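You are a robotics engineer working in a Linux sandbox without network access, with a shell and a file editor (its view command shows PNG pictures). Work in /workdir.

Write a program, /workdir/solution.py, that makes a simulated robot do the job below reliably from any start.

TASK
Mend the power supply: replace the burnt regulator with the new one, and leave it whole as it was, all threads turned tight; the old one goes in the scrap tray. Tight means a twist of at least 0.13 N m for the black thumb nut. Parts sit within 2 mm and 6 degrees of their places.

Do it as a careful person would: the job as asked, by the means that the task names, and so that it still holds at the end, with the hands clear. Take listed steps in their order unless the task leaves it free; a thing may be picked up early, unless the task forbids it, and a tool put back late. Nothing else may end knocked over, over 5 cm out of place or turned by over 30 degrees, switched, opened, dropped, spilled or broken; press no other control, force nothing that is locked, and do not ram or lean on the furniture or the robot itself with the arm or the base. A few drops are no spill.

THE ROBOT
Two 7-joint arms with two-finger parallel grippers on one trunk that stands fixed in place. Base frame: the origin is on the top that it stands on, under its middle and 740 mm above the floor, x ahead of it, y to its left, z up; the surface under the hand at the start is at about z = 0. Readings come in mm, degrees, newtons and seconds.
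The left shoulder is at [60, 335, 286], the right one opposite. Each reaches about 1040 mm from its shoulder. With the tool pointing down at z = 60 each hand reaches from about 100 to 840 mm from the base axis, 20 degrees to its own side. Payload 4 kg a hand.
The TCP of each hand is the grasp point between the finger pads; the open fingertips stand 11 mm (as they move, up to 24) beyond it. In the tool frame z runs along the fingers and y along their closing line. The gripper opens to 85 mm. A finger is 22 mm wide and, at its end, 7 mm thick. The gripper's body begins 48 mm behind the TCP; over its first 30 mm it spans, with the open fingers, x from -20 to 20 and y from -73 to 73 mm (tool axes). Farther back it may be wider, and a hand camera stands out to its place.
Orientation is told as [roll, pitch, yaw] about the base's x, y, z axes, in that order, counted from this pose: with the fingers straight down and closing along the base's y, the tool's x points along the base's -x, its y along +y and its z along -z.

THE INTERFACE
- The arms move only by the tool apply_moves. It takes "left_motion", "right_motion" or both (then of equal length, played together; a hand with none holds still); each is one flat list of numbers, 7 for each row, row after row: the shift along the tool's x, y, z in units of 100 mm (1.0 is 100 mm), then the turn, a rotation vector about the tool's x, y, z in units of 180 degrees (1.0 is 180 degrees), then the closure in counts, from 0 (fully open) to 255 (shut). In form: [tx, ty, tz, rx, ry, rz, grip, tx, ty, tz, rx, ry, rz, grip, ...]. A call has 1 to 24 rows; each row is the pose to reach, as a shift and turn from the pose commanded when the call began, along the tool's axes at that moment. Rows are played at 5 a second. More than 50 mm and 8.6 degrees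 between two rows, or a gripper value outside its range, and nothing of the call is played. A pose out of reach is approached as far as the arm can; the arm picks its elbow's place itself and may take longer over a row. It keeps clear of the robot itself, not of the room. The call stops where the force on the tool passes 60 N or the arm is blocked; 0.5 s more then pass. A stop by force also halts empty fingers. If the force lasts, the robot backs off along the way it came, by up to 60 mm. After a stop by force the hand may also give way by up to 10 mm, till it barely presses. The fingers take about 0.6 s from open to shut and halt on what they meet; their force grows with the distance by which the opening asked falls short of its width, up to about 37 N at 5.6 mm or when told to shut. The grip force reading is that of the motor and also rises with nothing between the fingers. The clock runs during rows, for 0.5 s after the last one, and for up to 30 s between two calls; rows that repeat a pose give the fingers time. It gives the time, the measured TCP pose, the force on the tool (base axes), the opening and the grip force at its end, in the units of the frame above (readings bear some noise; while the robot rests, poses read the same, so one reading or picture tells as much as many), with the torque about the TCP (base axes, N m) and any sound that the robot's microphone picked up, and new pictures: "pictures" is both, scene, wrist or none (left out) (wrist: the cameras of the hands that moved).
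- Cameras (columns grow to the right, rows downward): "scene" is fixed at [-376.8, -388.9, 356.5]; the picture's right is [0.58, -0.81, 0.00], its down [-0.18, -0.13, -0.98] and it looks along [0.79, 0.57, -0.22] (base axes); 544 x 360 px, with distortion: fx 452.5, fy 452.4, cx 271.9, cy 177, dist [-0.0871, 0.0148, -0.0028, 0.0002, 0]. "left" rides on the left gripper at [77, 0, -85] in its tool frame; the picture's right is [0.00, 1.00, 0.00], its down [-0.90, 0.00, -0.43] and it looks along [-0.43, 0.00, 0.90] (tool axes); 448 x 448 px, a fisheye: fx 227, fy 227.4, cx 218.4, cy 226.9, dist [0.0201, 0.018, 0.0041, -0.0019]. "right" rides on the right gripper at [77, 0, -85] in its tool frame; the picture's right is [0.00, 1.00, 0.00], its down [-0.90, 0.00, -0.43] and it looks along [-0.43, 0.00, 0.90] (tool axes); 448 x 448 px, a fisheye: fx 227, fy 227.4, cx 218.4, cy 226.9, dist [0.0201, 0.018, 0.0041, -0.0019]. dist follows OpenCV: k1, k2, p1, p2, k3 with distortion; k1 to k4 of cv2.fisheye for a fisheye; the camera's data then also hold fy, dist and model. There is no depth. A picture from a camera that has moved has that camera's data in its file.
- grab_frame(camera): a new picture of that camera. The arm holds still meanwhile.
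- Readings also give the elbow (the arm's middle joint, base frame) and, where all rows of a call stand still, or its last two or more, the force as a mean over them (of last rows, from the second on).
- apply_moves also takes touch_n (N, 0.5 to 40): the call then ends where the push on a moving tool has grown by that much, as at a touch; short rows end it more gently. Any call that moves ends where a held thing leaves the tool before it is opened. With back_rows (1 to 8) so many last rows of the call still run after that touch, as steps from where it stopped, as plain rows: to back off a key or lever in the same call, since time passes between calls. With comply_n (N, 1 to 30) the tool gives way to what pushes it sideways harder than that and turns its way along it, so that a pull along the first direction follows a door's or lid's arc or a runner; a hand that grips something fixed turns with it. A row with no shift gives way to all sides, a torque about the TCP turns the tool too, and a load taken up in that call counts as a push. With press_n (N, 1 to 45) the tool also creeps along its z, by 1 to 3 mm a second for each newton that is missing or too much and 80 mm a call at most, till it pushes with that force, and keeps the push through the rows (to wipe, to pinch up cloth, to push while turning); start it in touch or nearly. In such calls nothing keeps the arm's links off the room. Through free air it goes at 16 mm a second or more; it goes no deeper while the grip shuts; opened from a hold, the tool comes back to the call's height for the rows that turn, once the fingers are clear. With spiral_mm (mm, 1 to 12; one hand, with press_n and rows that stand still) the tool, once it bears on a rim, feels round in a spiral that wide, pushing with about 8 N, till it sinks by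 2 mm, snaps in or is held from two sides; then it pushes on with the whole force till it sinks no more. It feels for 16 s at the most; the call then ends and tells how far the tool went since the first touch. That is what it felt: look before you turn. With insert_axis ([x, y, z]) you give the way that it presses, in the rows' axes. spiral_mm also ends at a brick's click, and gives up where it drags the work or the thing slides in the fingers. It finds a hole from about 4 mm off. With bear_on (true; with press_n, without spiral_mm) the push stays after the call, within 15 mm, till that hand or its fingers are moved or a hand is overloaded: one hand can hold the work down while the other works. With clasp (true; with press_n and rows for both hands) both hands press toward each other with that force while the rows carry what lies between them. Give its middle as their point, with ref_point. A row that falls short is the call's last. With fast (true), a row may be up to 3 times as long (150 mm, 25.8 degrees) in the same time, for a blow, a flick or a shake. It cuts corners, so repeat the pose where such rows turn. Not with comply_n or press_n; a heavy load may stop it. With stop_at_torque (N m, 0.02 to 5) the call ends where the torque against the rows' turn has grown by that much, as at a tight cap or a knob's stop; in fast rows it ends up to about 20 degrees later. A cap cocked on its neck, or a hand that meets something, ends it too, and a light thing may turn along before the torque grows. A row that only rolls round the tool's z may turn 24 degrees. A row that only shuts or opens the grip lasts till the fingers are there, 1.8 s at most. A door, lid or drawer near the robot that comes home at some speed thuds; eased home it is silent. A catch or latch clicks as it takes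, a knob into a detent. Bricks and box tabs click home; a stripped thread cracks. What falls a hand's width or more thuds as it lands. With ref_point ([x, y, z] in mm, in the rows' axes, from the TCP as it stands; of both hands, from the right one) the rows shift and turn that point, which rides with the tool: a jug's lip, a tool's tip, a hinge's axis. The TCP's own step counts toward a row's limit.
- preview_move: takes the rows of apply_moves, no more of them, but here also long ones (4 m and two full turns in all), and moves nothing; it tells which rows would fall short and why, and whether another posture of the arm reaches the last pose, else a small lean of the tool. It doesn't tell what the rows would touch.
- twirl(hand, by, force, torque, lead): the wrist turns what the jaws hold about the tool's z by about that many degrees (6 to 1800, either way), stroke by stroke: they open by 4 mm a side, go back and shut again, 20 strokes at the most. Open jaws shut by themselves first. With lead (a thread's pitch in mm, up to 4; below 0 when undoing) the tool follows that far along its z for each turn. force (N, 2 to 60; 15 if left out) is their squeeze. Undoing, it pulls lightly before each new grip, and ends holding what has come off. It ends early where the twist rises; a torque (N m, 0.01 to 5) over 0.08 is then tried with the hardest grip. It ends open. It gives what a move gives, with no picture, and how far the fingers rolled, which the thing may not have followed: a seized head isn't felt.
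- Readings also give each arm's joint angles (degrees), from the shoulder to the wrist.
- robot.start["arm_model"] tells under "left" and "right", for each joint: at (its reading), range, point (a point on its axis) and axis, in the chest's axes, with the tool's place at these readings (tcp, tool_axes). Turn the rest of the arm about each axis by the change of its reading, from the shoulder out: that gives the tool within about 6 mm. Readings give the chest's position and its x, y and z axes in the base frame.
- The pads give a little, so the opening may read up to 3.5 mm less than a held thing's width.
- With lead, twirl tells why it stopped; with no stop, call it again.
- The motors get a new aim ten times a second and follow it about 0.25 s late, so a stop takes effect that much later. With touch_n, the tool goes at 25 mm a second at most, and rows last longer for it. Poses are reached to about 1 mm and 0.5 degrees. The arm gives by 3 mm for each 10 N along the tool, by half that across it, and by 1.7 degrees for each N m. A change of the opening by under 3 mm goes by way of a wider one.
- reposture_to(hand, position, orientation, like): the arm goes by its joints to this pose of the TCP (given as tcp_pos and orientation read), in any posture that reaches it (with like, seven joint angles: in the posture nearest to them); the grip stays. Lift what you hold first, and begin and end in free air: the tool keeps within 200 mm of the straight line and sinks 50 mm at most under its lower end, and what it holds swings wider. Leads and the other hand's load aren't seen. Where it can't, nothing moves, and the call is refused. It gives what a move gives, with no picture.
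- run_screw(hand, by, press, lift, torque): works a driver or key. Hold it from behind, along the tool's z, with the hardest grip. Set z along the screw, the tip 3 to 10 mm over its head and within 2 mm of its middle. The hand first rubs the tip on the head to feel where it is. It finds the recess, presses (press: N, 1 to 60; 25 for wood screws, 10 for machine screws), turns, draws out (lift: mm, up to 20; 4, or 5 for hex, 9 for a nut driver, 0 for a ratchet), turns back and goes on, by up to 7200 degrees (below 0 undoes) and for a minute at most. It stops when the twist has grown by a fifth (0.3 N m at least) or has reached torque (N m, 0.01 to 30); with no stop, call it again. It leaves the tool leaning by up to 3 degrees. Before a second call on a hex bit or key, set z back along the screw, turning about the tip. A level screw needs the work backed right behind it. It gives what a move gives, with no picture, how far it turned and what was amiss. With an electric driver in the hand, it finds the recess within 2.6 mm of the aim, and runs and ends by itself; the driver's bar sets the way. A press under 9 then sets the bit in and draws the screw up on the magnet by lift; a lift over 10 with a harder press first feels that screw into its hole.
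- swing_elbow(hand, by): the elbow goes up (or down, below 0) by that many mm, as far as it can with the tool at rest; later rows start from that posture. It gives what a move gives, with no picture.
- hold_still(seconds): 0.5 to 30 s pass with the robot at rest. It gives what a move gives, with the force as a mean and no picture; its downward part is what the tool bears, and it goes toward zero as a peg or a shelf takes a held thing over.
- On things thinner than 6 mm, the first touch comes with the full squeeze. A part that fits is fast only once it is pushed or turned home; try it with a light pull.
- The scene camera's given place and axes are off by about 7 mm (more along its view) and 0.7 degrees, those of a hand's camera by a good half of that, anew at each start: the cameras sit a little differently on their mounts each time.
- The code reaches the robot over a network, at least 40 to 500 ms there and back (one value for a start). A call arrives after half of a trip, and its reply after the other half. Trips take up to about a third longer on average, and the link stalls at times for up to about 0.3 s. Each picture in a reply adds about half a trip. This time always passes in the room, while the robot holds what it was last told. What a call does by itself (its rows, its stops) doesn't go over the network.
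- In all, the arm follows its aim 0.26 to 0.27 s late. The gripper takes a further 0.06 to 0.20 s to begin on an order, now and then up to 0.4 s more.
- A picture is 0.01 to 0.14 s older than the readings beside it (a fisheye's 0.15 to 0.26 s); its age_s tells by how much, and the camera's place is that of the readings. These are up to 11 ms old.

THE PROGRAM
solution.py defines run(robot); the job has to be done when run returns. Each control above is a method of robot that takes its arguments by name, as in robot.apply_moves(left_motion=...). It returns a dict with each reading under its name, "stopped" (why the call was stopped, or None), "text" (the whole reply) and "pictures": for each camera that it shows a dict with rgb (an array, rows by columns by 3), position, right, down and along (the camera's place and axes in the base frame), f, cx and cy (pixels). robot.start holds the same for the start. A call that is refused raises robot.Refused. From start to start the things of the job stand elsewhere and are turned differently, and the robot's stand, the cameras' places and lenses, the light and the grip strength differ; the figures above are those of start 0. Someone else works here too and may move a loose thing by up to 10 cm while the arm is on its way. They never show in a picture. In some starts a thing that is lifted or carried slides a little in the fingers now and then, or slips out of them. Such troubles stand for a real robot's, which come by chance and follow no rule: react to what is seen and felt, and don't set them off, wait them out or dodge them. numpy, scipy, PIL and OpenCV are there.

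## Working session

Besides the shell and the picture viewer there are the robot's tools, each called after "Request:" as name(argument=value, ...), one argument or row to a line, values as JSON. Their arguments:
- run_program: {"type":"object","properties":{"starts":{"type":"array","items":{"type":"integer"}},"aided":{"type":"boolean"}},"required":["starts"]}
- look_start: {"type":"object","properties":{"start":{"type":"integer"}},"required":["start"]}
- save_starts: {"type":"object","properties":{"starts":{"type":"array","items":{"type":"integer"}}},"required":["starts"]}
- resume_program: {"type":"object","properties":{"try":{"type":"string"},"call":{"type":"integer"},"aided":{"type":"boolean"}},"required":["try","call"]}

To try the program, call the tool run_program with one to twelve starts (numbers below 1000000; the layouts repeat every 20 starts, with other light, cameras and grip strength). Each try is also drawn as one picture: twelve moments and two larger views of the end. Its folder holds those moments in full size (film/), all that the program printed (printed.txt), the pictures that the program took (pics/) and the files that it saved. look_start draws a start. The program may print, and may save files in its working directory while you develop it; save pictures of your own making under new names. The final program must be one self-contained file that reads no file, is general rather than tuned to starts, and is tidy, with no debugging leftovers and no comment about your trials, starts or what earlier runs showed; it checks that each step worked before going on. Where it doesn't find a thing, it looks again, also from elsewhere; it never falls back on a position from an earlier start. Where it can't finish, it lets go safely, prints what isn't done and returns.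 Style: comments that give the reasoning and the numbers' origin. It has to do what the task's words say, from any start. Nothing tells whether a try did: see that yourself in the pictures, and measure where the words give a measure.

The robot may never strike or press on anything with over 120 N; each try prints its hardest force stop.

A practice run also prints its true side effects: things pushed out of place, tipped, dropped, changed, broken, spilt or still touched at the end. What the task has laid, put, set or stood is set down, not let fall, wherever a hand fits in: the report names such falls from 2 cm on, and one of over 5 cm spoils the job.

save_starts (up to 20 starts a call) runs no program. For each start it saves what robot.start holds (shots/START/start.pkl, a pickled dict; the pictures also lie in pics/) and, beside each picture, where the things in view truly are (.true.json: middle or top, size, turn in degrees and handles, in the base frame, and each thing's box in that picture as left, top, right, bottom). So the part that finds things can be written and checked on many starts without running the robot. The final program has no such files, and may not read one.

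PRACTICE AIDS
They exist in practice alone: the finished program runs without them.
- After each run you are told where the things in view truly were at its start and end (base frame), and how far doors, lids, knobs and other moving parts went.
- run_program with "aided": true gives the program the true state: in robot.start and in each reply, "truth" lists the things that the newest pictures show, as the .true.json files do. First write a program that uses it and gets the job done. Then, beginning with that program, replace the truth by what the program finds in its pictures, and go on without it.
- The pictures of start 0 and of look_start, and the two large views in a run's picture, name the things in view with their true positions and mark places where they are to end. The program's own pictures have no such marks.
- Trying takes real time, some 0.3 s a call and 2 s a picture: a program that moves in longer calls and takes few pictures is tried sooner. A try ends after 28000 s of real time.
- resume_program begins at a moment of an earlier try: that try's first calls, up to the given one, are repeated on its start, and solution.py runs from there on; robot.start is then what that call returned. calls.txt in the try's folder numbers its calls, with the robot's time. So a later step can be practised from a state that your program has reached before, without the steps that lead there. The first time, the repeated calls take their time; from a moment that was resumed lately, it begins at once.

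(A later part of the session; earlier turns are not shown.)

```bash
cd /workdir/dev; cat p3_arm.py; cat z_debug.py; cat x_drop2.py
```

```text
# --------------------------------------------------------------------------
# An arm
# --------------------------------------------------------------------------

CARRY = 135  # the lowest point of the hand or its load travels at this height: 15 mm over the case's handle
MIDDLE = np.array([280.0, 0.0])  # of the bench, where both arms have room
WRIST = (0, 0, -310)  # where the wrist bends, in the tool frame
ROW_UNITS = np.array([100, 100, 100, 180, 180, 180])


class Upset(Exception):
    """A step went otherwise than planned; it is worth looking again and repeating it."""


class Failed(Exception):
    """The job cannot be finished."""


class Arm:
    """Moves are given in the base frame. Rows count from the commanded pose, which is not read
    back, so aim keeps an estimate of it. A held part is in part, its pose in the tool frame in held."""

    def __init__(self, robot, side):
        self.robot, self.side = robot, side
        self.sign = 1 if side == "left" else -1
        self.shoulder = np.array([60.0, 335.0 * self.sign])
        self.mount, self.mat, self.calibrated = np.zeros(6), None, False
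        self.part = self.held = self.grip = None
        self._read(robot.start)
        self.aim, self.opening, self.knocks = self.tool, 85, 0

    def _read(self, reply):
        self.reply = reply
        self.tool = tool_pose(self.reading("tcp_pos"), 0)
        self.tool[:3, :3] = Rotation.from_euler("xyz", self.reading("orientation"), degrees=True).as_matrix() @ TOOL_DOWN
        self.gap = self.reading("finger_gap")

    def reading(self, name):
        return self.reply[f"{self.side}_{name}"]

    # ---- where the arm can go ----

    def bearing(self, xy):
        out = np.asarray(xy)[..., :2] - self.shoulder
        return np.degrees(np.arctan2(out[..., 1], out[..., 0]))

    def strain(self, xy):
        """How far a place for the wrist lies outside the ring round the shoulder in which the arm
        works with ease. With the hand on the bench, it reaches from about 240 to 720 mm."""
        return np.maximum(np.abs(np.linalg.norm(np.asarray(xy)[..., :2] - self.shoulder, axis=-1) - 470) - 170, 0)

    def facing(self, xyz, turn):
        """The tool pointing down with the wrist at a turn: 0 has the camera away from the shoulder."""
        return tool_pose(xyz, self.bearing(xyz) + 180 + turn)

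    def watching(self, T):
        """The pose from which the camera sees, past the hand's load, what lies under T."""
        return T @ pose((-self.part.stand_off if self.part else 0, 0, 0))

    def turn_at(self, T, near=0.0):
        return near + wrap(yaw_of(T) - self.bearing(T[:2, 3]) - 180 - near)

    def _way(self, stops, step, turn_step):
        """Poses from the aim through the stops. The wrist never turns through the end of its range,
        and straight lines are bent away from the shoulder where they would come too near it."""
        poses, start = [], self.aim
        turn = self.turn_at(start, near=-self.sign * self.reading("joint angles")[6])
        for goal in stops:
            a, b = start[:3, 3], goal[:3, 3]
            nearest = min(np.linalg.norm(p[:2] - self.shoulder) for p in (a, b))

            def points(count):
                line = np.linspace(a, b, count + 1)
                out = line[:, :2] - self.shoulder
                line[:, :2] = self.shoulder + out * np.maximum(nearest / np.linalg.norm(out, axis=1, keepdims=True), 1)
                return line

            end_turn = self.turn_at(goal, near=0.1 * turn)  # a little slack, so that noise cannot cost a full turn
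            sweep = end_turn - turn + self.bearing(b) - self.bearing(a)
            lean_a, lean_b = (untwist(inv(tool_pose(T[:3, 3], yaw_of(T))) @ T) for T in (start, goal))
            length = 20 * np.linalg.norm(np.diff(points(20), axis=0), axis=1).max()
            count = int(max(length / step, (abs(sweep) + np.linalg.norm(lean_b - lean_a)) / turn_step)) + 1
            for share, point in zip(np.linspace(0, 1, count + 1)[1:], points(count)[1:]):
                poses.append(tool_pose(point, yaw_of(start) + share * sweep) @ twist(lean_a + share * (lean_b - lean_a)))
            start, turn = goal, end_turn
        return poses

    def above(self, T, z=0.0):
        """T raised to the travelling height, and to z at least."""
        hang = T[2, 3] - apply(T @ self.held, self.part.body())[:, 2].min() if self.part else 24
        return raised(T, max(0, max(z, CARRY + hang) - T[2, 3]))

    def _stops(self, goals, detour):
        """Up, across and down to each goal. A detour turns the wrist over the middle of the bench,
        where the camera swings clear of the robot's own columns."""
        stops = [self.aim]
        for goal in goals:
            start, end = self.above(stops[-1], goal[2, 3]), self.above(goal, stops[-1][2, 3])
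            middle = [self.facing((*MIDDLE, end[2, 3]), self.turn_at(T)) for T in (start, end)]
            stops += [start, *middle * detour, end, goal]
        return stops[1:]

    def _is_open(self, stops):
        try:
            reply = self.robot.preview_move(**self._rows(self._way(stops, 300, 120), unwind=True))
        except self.robot.Refused:  # too long a way to be previewed
            return False
        return "every row is in reach" in reply["text"]

    def reaches(self, *goals):
        """Whether the hand can travel to these poses in turn. A move would just fall short, unannounced."""
        return any(self._is_open(self._stops(goals, detour)) for detour in (False, True))

    # ---- moves ----

    def _rows(self, poses, unwind=False):
        """A preview's long rows take their turns literally, so there they have to count on past 180 degrees."""
        rows, last = [], np.zeros(3)
        for T in poses:
            move = untwist(inv(self.aim) @ T)
            if unwind and move[3:] @ last < 0 and np.linalg.norm(move[3:] - last) > 180:
                move[3:] *= 1 - 360 / np.linalg.norm(move[3:])
            last = move[3:]
            rows += [*map(float, move / ROW_UNITS), round((85 - self.opening) * 3)]
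        return {f"{self.side}_motion": rows}

    def _play(self, poses, **options):
        """Play the rows, and tell whether they all ran. A load that is lost on the way is an upset."""
        for first in range(0, len(poses), 24):
            self._read(self.robot.apply_moves(**self._rows(poses[first:first + 24]), **options))
            stopped = self.reply["stopped"]
            self.aim = self.tool if stopped or "press_n" in options else poses[first:first + 24][-1]
            self.knocks += "was blocked" in (stopped or "")
            if "passed its limit" in (stopped or "") or self.knocks > 2:
                self.knocks = 0
                raise Failed("the arm has struck something")
            if self.part and (self.gap < self.grip.width - 5 or "left the tool" in (stopped or "")):
                part, self.part = self.part, None
                part.pose, part.lost = self.tool @ self.held, True
                raise Upset(f"the {part.name} slipped out")
            if stopped:
                return False
        return True

    def _arrive(self, goal):
        """The joints stick and slip, which scatters each arrival by 0.8 mm. So the reading corrects
        the estimate of the commanded pose by half only."""
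        for _ in range(3):
            miss = untwist(inv(goal) @ self.tool)
            if np.linalg.norm(miss[:3]) < 8 and np.linalg.norm(miss[3:]) < 3:
                self.aim = goal @ twist(miss / 2)
                return
            self._play([self.aim])
        self.aim = self.tool
        raise Upset("the hand fell short of its goal")

    def go(self, goal, step=40):
        if not self._play(self._way([goal], step, 8) + [goal]):
            raise Upset("the hand was stopped")
        self._arrive(goal)

    def align(self, goal, tolerance=0.6):
        """Nudge the hand until it stands on the goal, or as near as four arrivals bring it."""
        for _ in range(4):
            miss = untwist(inv(goal) @ self.tool)
            if np.hypot(*miss[:2]) < tolerance and abs(miss[2]) < 1.2 and np.abs(miss[3:]).max() < 0.7:
                return
            self.go(goal, step=5 if np.linalg.norm(miss[:3]) < 15 else 30)

    def rise(self, z=0.0):
        goal = self.above(self.aim, z)
        if goal[2, 3] > self.aim[2, 3] + 3:
            self.go(goal, step=12 if self.part else 25)

    def lift_elbow(self):
        """A leaning hand can drive the elbow out to the side, where the upper arm might meet furniture."""
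        elbow = self.reading("elbow")
        aside = np.sin(np.radians(self.bearing(elbow) - self.bearing(apply(self.tool, WRIST))))
        if abs(aside) * np.linalg.norm(elbow[:2] - self.shoulder) > 200:  # half the upper arm's length
            self._read(self.robot.swing_elbow(hand=self.side, by=300))
            self.aim = self.tool

    def travel(self, goal):
        """Go to the goal's place, but not below the travelling height."""
        self.rise()
        self.lift_elbow()
        goal = self.above(goal)
        ways = [self._stops([goal], detour) for detour in (False, True)]
        stops = next(filter(self._is_open, ways), None)
        if stops is None:
            raise Upset("the hand's way is barred")
        if not self._play(self._way(stops, 30 if self.part else 40, 8) + [goal]):
            raise Upset("the hand was stopped")
        self._arrive(goal)

    def feel(self, goal, step=2, force=4):
        """Move until something is touched, and tell whether it was. The stop comes 0.25 s late, so
        rows of 2 mm keep the push under 12 N; longer rows (25 mm/s) are for ways that should be free."""
        touched = not self._play(self._way([goal], step, 4), touch_n=force)
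        if not touched:
            self._arrive(goal)
        return touched

    def descend(self, goal):
        if self.feel(goal, step=15, force=6):
            raise Upset("something is in the way")

    def press(self, feel_round):
        """Press on, and if need be feel round for the hole; 4 mm is well over the error of the aim."""
        self._play([self.aim] * 5, press_n=10, **({"spiral_mm": 4} if feel_round else {}))

    def roll(self, angle, rise=0.0, step=23.5, **options):
        """Turn about the tool's own axis, counter-clockwise from above; tell whether it ran to its end."""
        shares = np.linspace(0, 1, int(abs(angle) / step) + 2)[1:]
        return self._play([self.aim @ pose((0, 0, -rise * share), -angle * share) for share in shares], **options)

    def pull(self, rise):
        """Rise by so much, and tell how hard the hand is then held back."""
        self._play([raised(self.aim, rise)] * 3)
        return -self.reply.get(f"{self.side}_mean force", self.reading("ft_force"))[2]

    def open(self):
        """The freed hand springs to its commanded pose, which pressing may have shifted."""
        self.opening = min(self.grip.width + PLAY, 85)
        self._play([self.aim])
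        self.aim = self.tool

    def close(self, gently=False):
        """Fingers that shut at full speed tip a light part that stands loose, so they pause just before it."""
        for self.opening in (self.grip.width + 3, 0) if gently else (0,):
            self._play([self.aim])
        if abs(self.gap - self.grip.width) > 3.5:  # the pads give by up to that much
            self.open()
            raise Upset("the fingers missed")

    def picture(self):
        """A picture is up to 0.26 s older than the place given with it, so the arm must be at rest."""
        for _ in range(4):
            before = self.tool
            self._play([self.aim])
            if np.abs(untwist(inv(before) @ self.tool) * [1, 1, 1, 3, 3, 3]).max() < 0.8:
                break
        return self.robot.grab_frame(camera=self.side)["pictures"][self.side]

    def park(self):
        """Beside the robot, clear of the other arm's work and above all that stands on the bench."""
        self.travel(self.facing((300, 560 * self.sign, 340), 0))


# ======================= development only =======================
import builtins, pickle, time, os, traceback
_log=open('log.txt','w'); _elb=open('elbow.txt','w'); _S=dict(n=0,t=0,truth=[],pic=None,t0=time.time(),base=0)
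def log(*a): builtins.print(f"[{_S['n']} {_S['t']:.0f}]",*a,file=_log); _log.flush()
def print(*a): builtins.print(f"[{_S['n']}]",*a); log('PRINT',*a)
def P(T): return None if T is None else ' '.join(f'{v:.1f}' for v in np.r_[T[:3,3],yaw_of(T),tilt_of(T)])
class Spy:
    def __init__(s,r): s._r=r; s.start=r.start; s.Refused=r.Refused
    def __getattr__(s,name):
        f=getattr(s._r,name)
        def g(**k):
            _S['n']+=1
            if name=='apply_moves' and _S.get('inject'):
                r=_S['inject'](s,k)
                if r: return r
            try: r=f(**k)
            except s.Refused as e: log('REFUSED',name,e); raise
            _S['t']=r.get('t',_S['t'])
            if name=='grab_frame': _S['truth']=r.get('truth',[])
            if name=='preview_move' and 'every row' not in r['text']: log('  preview',r['text'][:170])
            if name in('apply_moves','swing_elbow'):
                sd=k.get('hand') or ('left' if 'left_motion' in k else 'right'); builtins.print(_S['n'],name[0],sd[0],*r[sd+'_tcp_pos'],*r[sd+'_orientation'],*r[sd+'_elbow'],*r[sd+'_joint angles'],file=_elb); _elb.flush()
            if name=='swing_elbow': log('  SWING',r[sd+'_elbow'],r[sd+'_joint angles'],r['stopped'])
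            if name=='apply_moves':
                side='left' if 'left_motion' in k else 'right'; o={a:b for a,b in k.items() if not a.endswith('motion')}
                extra=[l for l in r['text'].split('\n') if not l.startswith(('left','right','chest','t:','stopped'))]
                if r['stopped'] or extra or 'spiral_mm' in o or 'stop_at_torque' in o:
                    log('  move',o,r[side+'_tcp_pos'],r[side+'_orientation'],'F',r[side+'_ft_force'],'T',r[side+'_torque'],'gap',r[side+'_finger_gap'],(r['stopped'] or '')[:75],*extra)
            return r
        return g
_NAMES={'power supply':'power supply case','new regulator':'regulator','cover':'supply cover','fan':'cooling fan','first nut':'black thumb nut','second nut':'black thumb nut'}
def tru(thing,T):
    c=[t for t in _S['truth'] if t['name']==_NAMES.get(thing.name,thing.name) and 'centre' in t]
    if not c or T is None: return ''
    t=min(c,key=lambda t:np.hypot(*(T[:2,3]-t['centre'][:2]))); xy=np.array(t['centre'][:2])
    if thing.name=='power supply': xy=xy+6*np.array([-np.sin(np.radians(t['yaw'])),np.cos(np.radians(t['yaw']))])
    return f"TRUE {xy.round(1)} z{t['foot_top_z'][0]} y{t['yaw']} t{t['tilt']}"
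def _wrap(cls,name,after):
    f=getattr(cls,name)
    def g(s,*a,**k):
        r=f(s,*a,**k); after(s,r,*a,**k); return r
    setattr(cls,name,g)
_bf=best_fit; _fit=fit
def fit(*a,**k):
    r=_fit(*a,**k); _S['raw']=r; return r
def best_fit(*a,**k):
    r=_bf(*a,**k); _S['fit']=r; return r
_wrap(Job,'track',lambda s,r,v,t: t.pose is not None and not t.lost and log(' track',t.name,r,f"{_S['fit'].score:.2f}" if 'fit' in _S else '',P(t.pose),tru(t,t.pose)))
_sp=Job.spot
def _spot(s,v,t):
    before=t.pose; r=_sp(s,v,t)
    if not r or before is None or apart(before,t.pose)>8: log(' spot',t.name,r,P(t.pose),tru(t,t.pose))
    return r
Job.spot=_spot
_wrap(Job,'measure',lambda s,r,v,*a: log(' measure',s.arm.part.name,f"{_S['fit'].score:.2f}",'held',s.arm.held[:3,3].round(1),P(s.arm.tool@s.arm.held),tru(s.arm.part,s.arm.tool@s.arm.held)))
_wrap(Job,'calibrate',lambda s,r,t: log(' calibrated',s.arm.side,s.arm.mount.round(2),P(t.pose),[round(fit([v],t,t.pose,reaches=(2,)).score,2) for v in r]))
_wrap(Job,'free_spot',lambda s,r,g: log(' free_spot',P(r)))
_wrap(Job,'take_hold',lambda s,r,p,g: log(' hold',p.name,s.arm.side,P(s.arm.tool),'turn',round(s.arm.turn_at(s.arm.tool)),'held',s.arm.held[:3,3].round(1),'gap',s.arm.gap,'F',s.arm.reading('ft_force')))
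_wrap(Job,'longest_stroke',lambda s,r,n: log(' stroke',r))
_wrap(Job,'check_nut',lambda s,r,n: log(' check_nut'))
_wrap(Arm,'pull',lambda s,r,d: log('  pull',round(r,1),s.reading('tcp_pos'),s.reading('ft_force')))
_wrap(Arm,'park',lambda s,r: log(' parked',s.side))
def _tr(part):
    return ' | '.join(f"{t['centre']} t{t['tilt']} y{t['yaw']}" for t in _S['truth'] if t['name']==_NAMES.get(part.name,part.name) and 'centre' in t)
def _mid(p,T): return apply(T,(0,0,p.size[2]/2)).round(1)
_wrap(Hunt,'result',lambda s,r: log(' hunt',s.part.name,len(s.views),r and f"{r.score:.2f} n{r.count} {_mid(s.part,r.pose)} t{tilt_of(r.pose):.0f}",'TRUE',_tr(s.part)))
_wrap(Job,'note',lambda s,r,v,p,T: log(' note',p.name,'askew' if p.lost else 'standing',P(p.pose)))
def _G(g,T):
    t=T@g.pose; return f"w{g.width} plain {g.plain} rest {tilt_of(g.rest):.0f} tool {P(t)} z-of-x {t[2,0]:.2f} z-of-y {t[2,1]:.2f}"
_wrap(Job,'choose_grip',lambda s,r,p,g: log(' grip',p.name,s.arm.side,_G(r,s.pose_of(p))))
_wrap(Job,'sits',lambda s,r,v,p,**k: log(' sits',p.name,r,P(s.case.pose),f"{_S['raw'].score:.2f}",untwist(inv(s.case.seat_of(p))@_S['raw'].pose).round(1),tru(p,s.case.seat_of(p))))
_lk=Job.look
def _look(s):
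    v=_lk(s); a=s.arm
    with open('looks.pkl','ab') as f: pickle.dump(dict(n=_S['n'],side=a.side,tool=a.tool,gap=a.gap,mount=a.mount.copy(),mat=a.mat,part=a.part and a.part.name,held=a.held,calibrated=a.calibrated,
        things={t.name:(t.pose,getattr(t,'seated',None),t.lost) for t in (s.case,s.tray,*s.parts)},truth=_S['truth']),f)
    return v
Job.look=_look
def _dump(job,name):
    r=job.robot; job.robot=None
    for a in job.arms: a.robot=None; rep=a.reply; a.reply={k:v for k,v in rep.items() if k!='pictures'}
    def flat(o): return {k:v for k,v in o.__dict__.items() if k not in('shape','parts','part')}
    d=dict(n=_S['n'],arms=[{**flat(a),'grip':a.grip and tuple(a.grip)} for a in job.arms],part=[job.parts.index(a.part) if a.part else None for a in job.arms],arm=job.arms.index(job.arm) if job.arm else None,
           things=[flat(t) for t in (job.case,job.tray,*job.parts)],bare=np.packbits(job.bench.bare))
    pickle.dump(d,open(name,'wb')); job.robot=r
    for a in job.arms: a.robot=r
def _load(job,name):
    d=pickle.load(open(name,'rb')); _S['n']=d['n']
    for a,x,p in zip(job.arms,d['arms'],d['part']):
        a.__dict__.update(x); a.grip=a.grip and Grip(*a.grip); a.robot=job.robot; a.part=None if p is None else job.parts[p]
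    job.arm=job.arms[d['arm']]
    for t,x in zip((job.case,job.tray,*job.parts),d['things']): t.__dict__.update(x)
    job.case.rebuild(); job.bench.bare=np.unpackbits(d['bare'])[:job.bench.bare.size].reshape(job.bench.bare.shape).astype(bool)
_steps=Job.steps
def steps(s):
    all_=list(_steps(s))
    _S['job']=s
    if RESUME: _load(s,RESUME[0])
    out=[]
    for i,(name,f,a) in enumerate(all_):
        if (RESUME and i<RESUME[1]) or i>LAST: continue
        def g(*a,i=i,name=name,f=f):
            log(f'STEP {i}',name,f'real {time.time()-_S["t0"]:.0f}'); _dump(s,f'state_{_S["n"]}_{i}.pkl'); return (HOOK.get(i) or f)(*((s,) if HOOK.get(i) else ()),*a)
        out.append((name,g,a))
    return out
Job.steps=steps
def plan_drop(mode,value):
    """let go when the load passes a height over its seat / a distance from its seat / after a time"""
    def inject(spy,k):
        job=_S['job']; a=job.arm; key=a.side+'_motion'
        if not a.part or key not in k or 'press_n' in k or a.opening: return
        rows=np.reshape(k[key],(-1,7)); Ts=[a.aim@a.held]+[a.aim@twist(r[:6]*ROW_UNITS)@a.held for r in rows]; seat=job.case.seat_of(a.part)
        q=[(T[2,3] if apart(T,seat)<6 else np.nan) if mode=='height' else apart(T,seat) for T in Ts]
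        if mode=='rows':
            q=_S.get('rows',0)+np.arange(len(rows)+1); _S['rows']=q[-1]
        hit=[i for i in range(len(rows)) if (q[i]-value)*(q[i+1]-value)<0]
        if not hit: return
        i=hit[0]; rows=rows[:i+3].copy(); rows[max(i-1,0)+1 if i else 0:,6]=round((85-a.grip.width-12)*3); _S['inject']=None
        spy._r.apply_moves(**{key:[float(x) for x in rows.ravel()]}); _S['n']+=1
        r=spy._r.apply_moves(**{key:[0,0,0,0,0,0,255]}); _S['t']=r['t']; log('DROPPED',a.part.name,mode,round(value),P(Ts[i+1]))
        return {**r,'stopped':'the held thing left the tool'}
    _S['inject']=inject; _S['rows']=0
RESUME=None; LAST=99; HOOK={}
_run=run
def run(robot):
    try: _run(Spy(robot))
    except Exception: log(traceback.format_exc()); raise
    log('END real',round(time.time()-_S['t0']))
def _rng(job): return _S.setdefault('rng',np.random.default_rng(int(abs(job.robot.start['right_tcp_pos'][0]*1000+job.robot.start['left_tcp_pos'][1]*77))+SEED))
def dropper(i):
    def f(job,part=None):
        rng=_rng(job)
        if 'plan' not in _S: _S['plan']=list(rng.choice(DROPS,COUNT,replace=False)); log('PLAN',_S['plan'])
        if i in _S['plan']:
            _S['plan'].remove(i); plan_drop('rows',int(rng.uniform(*ROWS[i>6]))+0.5)
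        name,g,a=list(_steps(job))[i]
        r=g(*a); _S['inject']=None; return r
    return f
SEED=0; DROPS=[1,2,3,4,5,6]; COUNT=2; ROWS=[(4,20),(3,36)]
HOOK={i:dropper(i) for i in range(1,13)}
```

```bash
cd /workdir/dev; sed -n 1,330p p4_job.py
```

```text
# --------------------------------------------------------------------------
# The job
# --------------------------------------------------------------------------

PITCH = 0.8  # of the studs' thread: a nut rises 5 mm in its six and a bit turns
THREAD = 5.0
COLUMNS = [(0, 0), (60, 335), (60, -335)]  # where the robot's mast and arms stand
TIGHT = 0.22  # N m, with a good margin over the 0.13 that is asked and the sensor's noise of 0.02


class Job:
    def __init__(self, robot):
        self.robot = robot
        self.arms = [Arm(robot, "right"), Arm(robot, "left")]
        self.arm = None
        self.nuts = [Nut("first nut", 52), Nut("second nut", -52)]
        self.stack = [Sink(), Fan(), Cover()]
        self.burnt, self.new, self.tray = Regulator(burnt=True), Regulator(burnt=False), Tray()
        self.parts = [self.burnt, self.new, *self.stack, *self.nuts]
        for part in self.parts:
            part.seated = part is not self.new
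        self.case = Case(self.parts)
        self.bench = Bench()
        self.blocked = []  # tool poses that could not be reached for something in the way

    def steps(self):
        yield "look over the bench", self.survey, ()
        for part in self.nuts + self.stack[::-1]:
            yield f"take off the {part.name}", self.take_off, (part,)
        yield "put the burnt regulator in the scrap tray", self.scrap, ()
        for part in [self.new] + self.stack:
            yield f"fit the {part.name}", self.install, (part,)
        for nut in self.nuts:
            yield f"screw the {nut.name} tight", self.fasten, (nut,)

    def attempt(self, step, arguments):
        """Every step starts from what is known at the time, so after an upset it is simply called again."""
        for _ in range(15):
            try:
                self.recover()
                return step(*arguments)
            except Upset as upset:
                print(f"Trying again: {upset}.")
        raise Failed("the step went wrong fifteen times")

    # ---- seeing ----

    def things(self):
        """What stands on the bench, as far as is known. Seated and held parts have no pose of their own."""
        return [thing for thing in (self.case, self.tray, *self.parts) if thing.pose is not None and not thing.lost]

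    def view(self, arm, picture):
        hiders = {thing: (thing.shape, thing.pose) for thing in self.things()}
        hiders[arm] = (hand_shape(arm.gap), arm.tool)
        if arm.part:
            hiders[arm.part] = (arm.part.shape, arm.tool @ arm.held)
        view = View(picture, arm.mount, hiders, arm.mat)
        arm.mat = view.mat
        # Lower down, the hand's own shadow darkens the mat too much; a fallen part is no lasting obstacle.
        if arm.tool[2, 3] > CARRY and not any(part.lost for part in self.parts):
            self.bench.update(view)
        return view

    def look(self):
        return self.view(self.arm, self.arm.picture())

    def track(self, view, thing):
        """Refit a thing near its last pose, and tell whether it is there."""
        if thing.pose is None:
            return False
        found = best_fit(view, thing, thing.pose, FLAT if view.mount.any() else ROUGH)
        unmoved = apart(found.pose, thing.pose) < 2  # a fit that confirms the last one needs less proof
        T = thing.recognise(view, found.pose) if found.score > thing.sure - 0.15 * unmoved else None
        if T is not None:
            thing.pose = upright(T, thing.pose[2, 3])
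        return T is not None

    def spot(self, view, thing):
        """Find an upright thing in the picture, where it was or else anywhere; tell whether it was found."""
        if self.track(view, thing):
            return True
        spread = FLAT if view.mount.any() else ROUGH
        taken = heights(other for other in self.things() if other is not thing)
        for guess in search(view, thing):
            starts = [fit([view], thing, guess @ pose(yaw=yaw), spread, reaches=(8, 4)).pose for yaw in (0, 90)]
            found = max((best_fit(view, thing, start, spread) for start in starts), key=lambda found: found.score)
            T = thing.recognise(view, found.pose) if found.score > thing.sure else None
            if T is not None and on_mat(view, thing, T) and not taken[cell_of(T[:3, 3])]:
                thing.pose = upright(T)
                return True
        return False

    def sits(self, views, part, doubt=0.0):
        """Whether a part is in its seat, within the millimetre of play that it has there; if so, note it.
        The case is fitted with the part in it, because a part can hide most of the case."""
        part.seated = True
        self.case.rebuild()
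        case = fit(views, self.case, self.case.pose, reaches=(4, 2.5)).pose
        found = fit(views, part, case @ pose(part.seat), (0.5, 0.5, 0, 0, 0, 0.5), reaches=(2.5, 2))
        part.seated = found.score > part.sure + doubt and apart(found.pose, case @ pose(part.seat)) < 1.8
        if part.seated:
            self.case.pose, part.pose, part.lost = case, None, False
        self.case.rebuild()
        return part.seated

    def find(self, thing):
        """Look for a thing from above its last place, then over the whole bench, with either arm."""
        for arm in self.free_arms():
            self.use(arm)
            if not arm.part:
                arm.opening = 85
            stands = [tool_pose((x, y * arm.sign, 330), 90 * arm.sign) for x, y in ((290, 80), (240, -150), (400, 300))]
            if thing.pose is not None:
                stands = [arm.watching(arm.facing((*thing.pose[:2, 3], z), turn)) for z, turn in ((220, -70), (270, 70))] + stands
            for stand in stands:
                if arm.reaches(stand):
                    arm.travel(stand)
                    if self.spot(self.look(), thing):
                        return
        if isinstance(thing, Part) and thing.pose is not None:
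            thing.lost = True
            raise Upset(f"the {thing.name} no longer stands upright")
        raise Failed(f"the {thing.name} is nowhere to be seen")

    def circle(self, T, low=185):
        """Views of a place from all round, two low and two high. Near the robot the hand has to give way."""
        arm = self.arm
        for turn, z in ((-120, low), (-40, 270), (40, 270), (120, low)):
            ways = ((0, 1, z), (0, 0.8, z), (0, 0.6, low + 15), (0.3, 1, z))
            stands = (arm.facing((*T[:2, 3] + inward * (MIDDLE - T[:2, 3]), z), share * turn) for inward, share, z in ways)
            stand = next(filter(arm.reaches, stands), None)
            if stand is not None:
                arm.travel(stand)
                yield self.look()

    def locate(self, part):
        """Find how a fallen part lies. Only pictures from all round and close by can be trusted with that."""
        places = [part.pose] + [pose((x, y, 0)) for x, y in ((300, 0), (380, 280), (380, -280), (150, 0))]
        for _ in range(8):
            place = places.pop(0)
            if self.arm.strain(place[:2, 3]) > 60:
                self.use(min(self.arms, key=lambda arm: arm.strain(place[:2, 3])))
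            self.arm.opening = 85
            if not self.arm.calibrated:
                self.calibrate(self.case)
            views = list(self.circle(place, low=150 + max(part.size[2], 35)))  # it may lie high on the case
            if len(views) > 1 and not isinstance(part, Nut) and self.sits(views, part, doubt=0.1):
                return
            found = Hunt(views, part, self.things(), self.bench).result() if len(views) > 1 else None
            if found and found.score > 0.55:
                if apart(found.pose, place) < 70:
                    return self.note(views, part, found.pose)
                places.insert(0, found.pose)
            if not places:
                break
        raise Failed(f"the {part.name} is nowhere to be seen")

    def note(self, views, part, T):
        """Take note of a fallen part's pose. It stays lost unless it is upright on the mat, or where it is to end."""
        known = part.recognise(max(views, key=lambda view: len(view.visible_edges(part, T))), T) if tilt_of(T) < 20 else T
        part.pose = T if known is None else known
        if part is self.burnt and self.tray.contains(part):
            part.pose, part.lost = pose((*part.middle()[:2], self.tray.floor)), False
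        elif tilt_of(T) < 1 and T[2, 3] < 1:
            part.lost = False

    def sight(self, thing):
        """Check from here that a thing is where the step was planned for, and return the picture."""
        planned, view = thing.pose, self.look()
        if not self.spot(view, thing):
            self.find(thing)
        elif apart(planned, thing.pose) < 20 and abs(wrap(yaw_of(planned) - yaw_of(thing.pose))) < 15:
            return view
        raise Upset(f"the {thing.name} was not where it was last seen")

    def measure(self, view, spread=None):
        """Refit the held part, which may have slid in the fingers or been pushed up between them."""
        arm, part = self.arm, self.arm.part
        found = best_fit(view, part, arm.tool @ arm.held, spread or part.play_in_hand, drops=(0, 4, -4))
        if found.score > 0.5 and arm.grip.plain:
            arm.held = inv(arm.tool) @ found.pose

    def calibrate(self, thing):
        """Find the camera's true place on the hand: only then do views from all round agree on a thing."""
        arm, views, poses = self.arm, [], []
        for view in self.circle(thing.pose):
            if self.spot(view, thing):
                views.append(view)
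                poses.append((thing.pose, arm.tool))
        if len(views) < 3:
            self.find(thing)
            raise Upset(f"the {thing.name} was not seen from all round")
        # A first guess: the camera's sideways error shifts each view's result along the hand's axes.
        system = np.vstack([np.hstack([np.eye(2), -tool[:2, :2]]) for _, tool in poses])
        x, y, *error = np.linalg.lstsq(system, np.concatenate([T[:2, 3] for T, _ in poses]), rcond=None)[0]
        arm.mount[:3] += views[-1].given[:3, :3].T @ arm.tool[:3, :3] @ np.r_[error, 0]
        found = fit(views, thing, pose((x, y, 0), yaw_of(thing.pose)), reaches=(6, 4, 2.5, 2), calibrate=True)
        if min(fit([view], thing, found.pose, (0.3, 0.3, 0, 0, 0, 0.2), (2,)).score for view in views) < thing.sure:
            arm.mount[:] = 0
            raise Upset("the views do not agree")
        thing.pose, arm.calibrated = found.pose, True
        return views

    # ---- choosing arms, grips and spots ----

    def free_arms(self):
        """The arms that may work next, the working one first."""
        return [self.arm] + [arm for arm in self.arms if arm is not self.arm and not self.arm.part]

    def use(self, arm):
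        if arm is not self.arm:
            next(other for other in self.arms if other is not arm).park()
            self.arm = arm

    def handiest(self, routes):
        """Of several (grip, tool poses in turn), the one in reach with the easiest wrist and the most room."""
        room = self.bench.room(self.things())

        def cost(route):
            grip, tools = route
            turns = np.abs([self.arm.turn_at(T) for T in tools])
            cramped = sum(np.maximum(15 - room(apply(T, hand_points(grip))), 0).mean() for T in tools)
            cramped += sum(self.arm.strain(apply(T, WRIST)) for T in tools) / 40
            return (0.1 * turns + np.maximum(turns - 100, 0)).sum() + 40 * cramped + 180 - tilt_of(tools[0])

        return next((route for route in sorted(routes, key=cost)[:6] if self.arm.reaches(*route[1])), None)

    def free_spot(self, goal):
        """A pose on the bench for the held part: near the case, with room for it and the hand. If it
        is to go on to a goal out of this arm's reach, where the other arm reaches, and turned its way."""
        arm, part = self.arm, self.arm.part
        rest = arm.grip.rest
        hands = [rest @ inv(arm.held)]
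        if tilt_of(rest) > 0:  # to be righted, it will be gripped again from either side
            tip = pose((0, 0, tip_reach(arm.grip.width)))
            hands += [pose((hands[0] @ tip)[:3, 3], yaw_of(hands[0])) @ pitched(lean) @ tool_pose((0, 0, 0), 0) @ inv(tip)
                      for lean in LEANS]
        points = np.vstack([apply(rest, part.body())] + [apply(hand, hand_points(arm.grip)) for hand in hands])
        room = self.bench.room(self.things())
        places = cells_at(0)[::4, ::4].reshape(-1, 3)
        spots = []
        for yaw in range(0, 360, 30):
            at = places
            for hand in hands:
                wrist = apply(pose(yaw=yaw) @ hand, WRIST)
                at = at[sum(each.strain(at + wrist) for each in ([arm] if goal is None else self.arms)) == 0]
            clear = room(at[:, None] + apply(pose(yaw=yaw), points)).min(1)
            turn = np.abs(wrap(yaw + yaw_of(hands[0]) - arm.bearing(at) - 180))
            cost = np.linalg.norm(at - self.case.pose[:3, 3], axis=1) + 5 * np.maximum(45 - clear, 0) + 0.3 * turn
            cost += 2 * sum(np.maximum(200 - np.linalg.norm(at[:, :2] - xy, axis=1), 0) for xy in COLUMNS)
            cost += 0 if goal is None else abs(wrap(yaw_of(goal) - yaw))
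            spots += [(cost[i], yaw, *at[i]) for i in np.flatnonzero((clear >= 12) & (turn < 125))]
        for _, yaw, *place in sorted(spots)[::min(len(spots) // 20, 19) + 1][:40]:
            if all(arm.reaches(pose(place, yaw) @ hand) for hand in hands):
                return pose(place, yaw) @ rest
        raise Failed(f"there is no room on the bench for the {part.name}")

    # ---- picking up and setting down ----

    def pose_of(self, part):
        return self.case.seat_of(part) if part.seated else part.pose

    def choose_grip(self, part, goals):
        """Take the arm and the grip that reach both the part and a goal, or failing that the part. Grips
        that leave it nearer to upright come first; those that have met something, or might, come last."""
        T = self.pose_of(part)
        known = heights(thing for thing in self.things() if thing is not part)
        unknown = self.bench.footprints({*self.things(), part} if part.lost else self.things())[1]

        def is_clear(grip, height):
            tool = T @ grip.pose
            points = apply(tool, hand_points(grip))
            leans = -0.6 < tool[2, 0] < 0.9 and abs(tool[2, 1]) < 0.6 and tool[2, 2] < -0.4
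            untried = all(np.abs(untwist(inv(tool) @ met)).max() > 8 for met in self.blocked)
            return part.seated or leans and untried and np.all(points[:, 2] > height[cell_of(points)] + 1)

        def choices(height):
            plain = [grip for grip in part.plain_grips() if is_clear(grip, height)]
            yield [(grip, [T @ grip.pose, goal @ grip.pose]) for grip in plain for goal in goals]
            yield [(grip, [T @ grip.pose]) for grip in plain]
            for group in () if part.seated else ((0,), (1, -1), (2,)):
                sides = [grips for quarters in group for grips in part.other_grips(quarters)]
                firmest = [next((grip for grip in grips if is_clear(grip, height)), None) for grips in sides]
                yield [(grip, [T @ grip.pose]) for grip in firmest if grip]

        for height in (np.where(unknown, np.inf, known), known):
            for routes in filter(None, choices(height)):
                for arm in self.free_arms():
                    if any(max(arm.strain(apply(tool, WRIST)) for tool in tools) < 90 for _, tools in routes):
                        self.use(arm)
                        route = self.handiest(routes)
                        if route:
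                            return route[0]
        if self.blocked:
            self.blocked.clear()
            raise Upset(f"every grip on the {part.name} has been tried")
        raise Failed(f"the {part.name} is out of reach")

    def reach_round(self, part, grip):
        """Bring the open fingers round a part, checking on the way down that it is still there.
        One that lies askew has just been seen from all round, which a single picture cannot better."""
        arm, thing = self.arm, self.case if part.seated else part
        arm.grip, arm.opening = grip, min(grip.width + PLAY, 85)

        def goal():
            return self.pose_of(part) @ grip.pose

        def over():
            """12 mm over the part's top, from where the fingers slide down along its faces."""
            up = UP - goal()[2, 1] * goal()[:3, 1]
            sunk = apply(self.pose_of(part), part.body())[:, 2].max() - apply(goal(), hand_points(grip))[:, 2].min()
            return pose((sunk + 12) * up / up[2]) @ goal()

        arm.travel(over())
        if not part.lost:
            self.sight(thing)
        self.blocked.append(goal())
        arm.descend(over())
        before = goal()
        if not part.lost and not (self.track(self.look(), thing) and np.abs(untwist(inv(before) @ goal())).max() < 6):
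            self.blocked.pop()
            raise Upset(f"the {thing.name} has moved")
        arm.align(over(), tolerance=min(1.5, (arm.opening - grip.width) / 10))
        arm.descend(goal())
        self.blocked.pop()

    def take_hold(self, part, held):
        self.arm.part, self.arm.held = part, held
```

```bash
cd /workdir/dev; sed -n 330,620p p4_job.py
```

```text
        self.arm.part, self.arm.held = part, held
        part.pose, part.seated, part.lost = None, False, False
        self.case.rebuild()

    def pick(self, part, goals=()):
        grip = self.choose_grip(part, goals)
        arm = self.arm
        if not arm.calibrated:
            self.calibrate(self.case if part.seated or part.lost else part)
        self.reach_round(part, grip)
        arm.align(self.pose_of(part) @ grip.pose, tolerance=0.6 if part.seated or isinstance(part, Nut) else 1.2)
        arm.close(gently=True)
        miss = untwist(inv(self.pose_of(part) @ grip.pose) @ arm.tool)
        self.take_hold(part, inv(grip.pose @ twist(miss * [1, 0, 1, 0, 1, 0])))  # the pads centre and square it

    def bring(self, part, goals):
        """Carry a part to above the handiest of its goal poses, and return that one. What one arm
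        or one grip cannot do alone goes by way of a spot on the bench."""
        if self.arm.part is not part:
            self.pick(part, goals)
        arm = self.arm
        arm.rise()
        route = arm.grip.plain and self.handiest([(arm.grip, [goal @ inv(arm.held)]) for goal in goals])
        if not route:
            self.set_aside(goals[0] if arm.grip.plain else None)
            raise Upset(f"the {part.name} needs another grip")
        arm.travel(arm.watching(route[1][0]))
        return route[1][0] @ arm.held

    def release(self, T):
        """Let go of the held part, which stands at T, and draw the hand straight up."""
        arm = self.arm
        part, arm.part = arm.part, None
        part.pose = T
        arm.open()
        arm.rise()

    def set_down(self, goal):
        arm, part = self.arm, self.arm.part
        arm.descend(raised(goal, 12) @ inv(arm.held))
        if not arm.feel(raised(goal, -10) @ inv(arm.held)):
            raise Upset(f"nothing bears the {part.name}")
        if not arm.grip.plain:
            part.lost = True
            self.release(arm.tool @ arm.held)
            raise Upset(f"the {part.name} needs another look")
        self.release(upright(arm.tool @ arm.held, goal[2, 3]))
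        self.sight(part)

    def set_aside(self, goal=None):
        arm = self.arm
        arm.rise()
        spot = self.free_spot(goal)
        for _ in range(3):  # the picture from above the spot may show that it is no longer free
            arm.travel(spot @ inv(arm.held))
            self.measure(self.look())
            if self.bench.room(self.things())(apply(spot, arm.part.body())).min() >= 9:
                return self.set_down(spot)
            spot = self.free_spot(goal)
        raise Upset("the spots on the bench were taken")

    # ---- the nuts ----

    def longest_stroke(self, nut):
        """Half of the longest turn that the wrist can make over a nut's stud."""
        place = (self.case.seat_of(nut) @ nut.plain_grips()[0].pose)[:3, 3]
        for arm in self.free_arms():
            self.use(arm)
            for half in (130, 100, 70, 45):
                if arm.reaches(arm.facing(place, -half), arm.facing(place, half)):
                    return half
        raise Failed(f"the wrist cannot turn the {nut.name}")

    def nut_grip(self, nut, turn, risen):
        """The tool's pose, in the frame of a nut's seat, when the nut has risen so far on its stud."""
        seat = self.case.seat_of(nut)
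        return inv(seat) @ self.arm.facing((seat @ pose((0, 0, risen)) @ nut.plain_grips()[0].pose)[:3, 3], turn)

    def on_thread(self):
        """Pull at the gripped nut. The arm gives 3 mm for 10 N and scatters by 1 mm, so a thread
        that holds shows within 6 mm. Otherwise the nut is free, and has been lifted by that much."""
        return any(self.arm.pull(rise) > 2.5 for rise in (2, 2, 2))

    def unscrew(self, nut):
        half = self.longest_stroke(nut)
        arm = self.arm
        if not arm.calibrated:
            self.calibrate(self.case)
        lead = PITCH * 2 * half / 360
        self.reach_round(nut, Grip(self.nut_grip(nut, -half, nut.risen), nut.holds[0].width))
        for _ in range(int(2 * THREAD / lead)):
            arm.align(self.case.seat_of(nut) @ self.nut_grip(nut, -half, nut.risen), tolerance=1.0)
            arm.close()
            if not arm.roll(2 * half, rise=lead):
                arm.open()
                raise Upset("the hand was stopped")
            nut.risen = min(nut.risen + lead, THREAD)
            level = arm.aim[2, 3]
            if not self.on_thread():
                return self.take_hold(nut, inv(nut.plain_grips()[0].pose))
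            arm.open()
            arm.roll(-2 * half, rise=level - arm.aim[2, 3])
        raise Failed(f"the {nut.name} does not come off")

    def start_thread(self, nut):
        """Set a nut on its stud and turn it until the thread holds it; only then may the fingers open."""
        if self.arm.part is not nut:
            self.bring(nut, [self.case.seat_of(nut) @ pose(yaw=yaw) for yaw in range(0, 360, 45)])
        arm, half = self.arm, self.longest_stroke(nut)
        turned = upright(self.case.seat_of(nut) @ self.nut_grip(nut, half, 0) @ arm.held)
        self.aim_over_seat(nut, yaw_of(turned) - yaw_of(self.case.pose))
        if not arm.feel(raised(arm.aim, -nut.lead - 6)):
            raise Upset("the nut did not meet its stud")
        if nut.tries:
            arm.press(feel_round=True)
        nut.tries += 1
        arm.roll(-2 * half, press_n=5, stop_at_torque=TIGHT)
        if not self.on_thread():
            if nut.tries % 3 == 0:  # it may be upside down, or sit crooked in the fingers
                self.set_aside()
                nut.lost = True
            raise Upset("the thread did not catch")
        nut.seated, nut.risen, arm.part = True, THREAD - PITCH * 2 * half / 360, None
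        self.case.rebuild()
        arm.open()
        return half

    def fasten(self, nut):
        if nut.seated:
            half = self.longest_stroke(nut)
            self.reach_round(nut, Grip(self.nut_grip(nut, half, nut.risen), nut.holds[0].width))
        else:
            half = self.start_thread(nut)
        arm, lead = self.arm, PITCH * 2 * half / 360
        for _ in range(int(2 * THREAD / lead)):
            self.regrip(nut, half)
            seated = not arm.roll(-2 * half, rise=-min(lead, nut.risen), stop_at_torque=0.1)
            nut.risen = max(nut.risen - lead, 0)
            arm.open()
            if seated:
                # The last twist goes slowly, so that the late stop does not overstrain the thread.
                self.regrip(nut, 30)
                tight = not arm.roll(-70, step=3, stop_at_torque=TIGHT)
                arm.roll(-20, step=3)  # the reading chatters; this is safe, as the pads slip at 0.3 N m
                arm.open()
                if tight:
                    return self.check_nut(nut)
        raise Failed(f"the {nut.name} does not get tight")

    def regrip(self, nut, turn):
        arm = self.arm
        goal = self.case.seat_of(nut) @ self.nut_grip(nut, turn, nut.risen)
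        arm.roll(turn - arm.turn_at(arm.aim), rise=goal[2, 3] - arm.aim[2, 3])
        arm.align(goal, tolerance=1.0)
        arm.close()

    def check_nut(self, nut):
        """A nut that binds before it is down on the cover is cross-threaded."""
        self.arm.rise()
        view = self.sight(self.case)
        del view.hiders[self.case]
        seat = self.case.seat_of(nut)
        found = max((fit([view], nut, raised(seat, dz), (0.3, 0.3, 5, 0, 0, 0)) for dz in (0, 2, 4)), key=lambda found: found.score)
        if found.pose[2, 3] - seat[2, 3] > 2.5:
            raise Failed(f"the {nut.name} binds before it is down")

    # ---- the steps ----

    def survey(self):
        def seen_at_start(thing):
            return any(self.spot(self.view(arm, self.robot.start["pictures"][arm.side]), thing) for arm in self.arms)

        def effort(arm):
            """Most of the work is at the case, so that counts most."""
            return sum((3 if thing is self.case else 1) * arm.strain(thing.pose[:2, 3]) for thing in self.things())

        if self.arm is None:
            if seen_at_start(self.case):
                seen_at_start(self.new)
                seen_at_start(self.tray)
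            self.use(min(self.arms, key=effort))
        if self.case.pose is None:
            self.find(self.case)
        self.use(min(self.arms, key=effort))
        views = self.calibrate(self.case)
        self.case.find_front(views)
        for thing in (self.new, self.tray):
            if not any(self.spot(view, thing) for view in views):
                self.find(thing)

    def recover(self):
        """Find what has fallen, and if it lies askew, take it to a free spot and turn it toward upright."""
        for part in self.parts:
            if part.lost:
                self.locate(part)
            if part.lost:
                self.pick(part)
                self.set_aside()

    def take_off(self, part):
        if part.seated and isinstance(part, Nut):
            self.unscrew(part)
        elif part.seated:
            self.pick(part)
        if self.arm.part:
            self.set_aside()

    def scrap(self):
        part, tray = self.burnt, self.tray
        if not tray.contains(part):
            goal = self.bring(part, [tray.pose @ pose((0, 0, tray.floor), yaw) for yaw in range(0, 360, 45)])
            self.measure(self.sight(tray))
            self.set_down(pose((*tray.pose[:2, 3], tray.floor), yaw_of(goal)))

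    def aim_over_seat(self, part, yaw=0.0):
        """Bring the held part to just above its guides, measuring it and the case in the same pictures."""
        arm = self.arm

        def over_seat(clearance):
            return self.case.seat_of(part) @ pose((0, 0, part.lead + clearance), yaw) @ inv(arm.held)

        arm.travel(arm.watching(over_seat(0)))
        self.measure(self.sight(self.case))
        arm.align(arm.above(over_seat(0)), tolerance=1.5)
        arm.descend(over_seat(9))
        view = self.look()
        if not part.stand_off:
            self.track(view, self.case)
        self.measure(view)
        arm.align(over_seat(3))

    def install(self, part):
        if part.seated:
            return
        self.bring(part, [self.case.seat_of(part)])
        arm = self.arm
        self.aim_over_seat(part)
        arm.feel(raised(arm.aim, -part.lead - 7))
        for pushes in range(4):  # a plain push, then a spiral for each of the cover's two sets of guides
            self.measure(self.look(), SLID)
            if (arm.tool @ arm.held)[2, 3] < part.seat[2] + min(part.lead / 2, 4):
                break
            if pushes == 3:
                raise Upset(f"the {part.name} does not go home")
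            arm.press(feel_round=pushes > 0)
        part.lost = True  # until it has been seen to sit
        self.release(arm.tool @ arm.held)
        if not self.sits([self.look()], part):
            raise Upset(f"the {part.name} does not sit right")

    def let_go(self):
        """Leave the bench safe: set down what is held, and lift the hand clear."""
        arm = self.arm
        if arm.part:
            try:
                self.set_aside()
            except (Upset, Failed, self.robot.Refused):
                if arm.part:
                    arm.feel(raised(arm.aim, -(arm.tool @ arm.held)[2, 3] - 5), step=4)
                    self.release(arm.tool @ arm.held)
        if arm.opening == 0:
            arm.open()
        arm.rise(280)


def run(robot):
    job = Job(robot)
    to_do = list(job.steps())
    try:
        while to_do:
            job.attempt(*to_do[0][1:])
            del to_do[0]
        print("Done: the new regulator is in, the supply is closed, and the burnt one is in the scrap tray.")
    except (Failed, robot.Refused) as trouble:
        print(f"Stopped: {trouble}. Not done: {'; '.join(name for name, *_ in to_do)}.")
    try:
        job.let_go()
    except (Upset, robot.Refused) as trouble:
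        print(f"The hand is not clear: {trouble}.")
```

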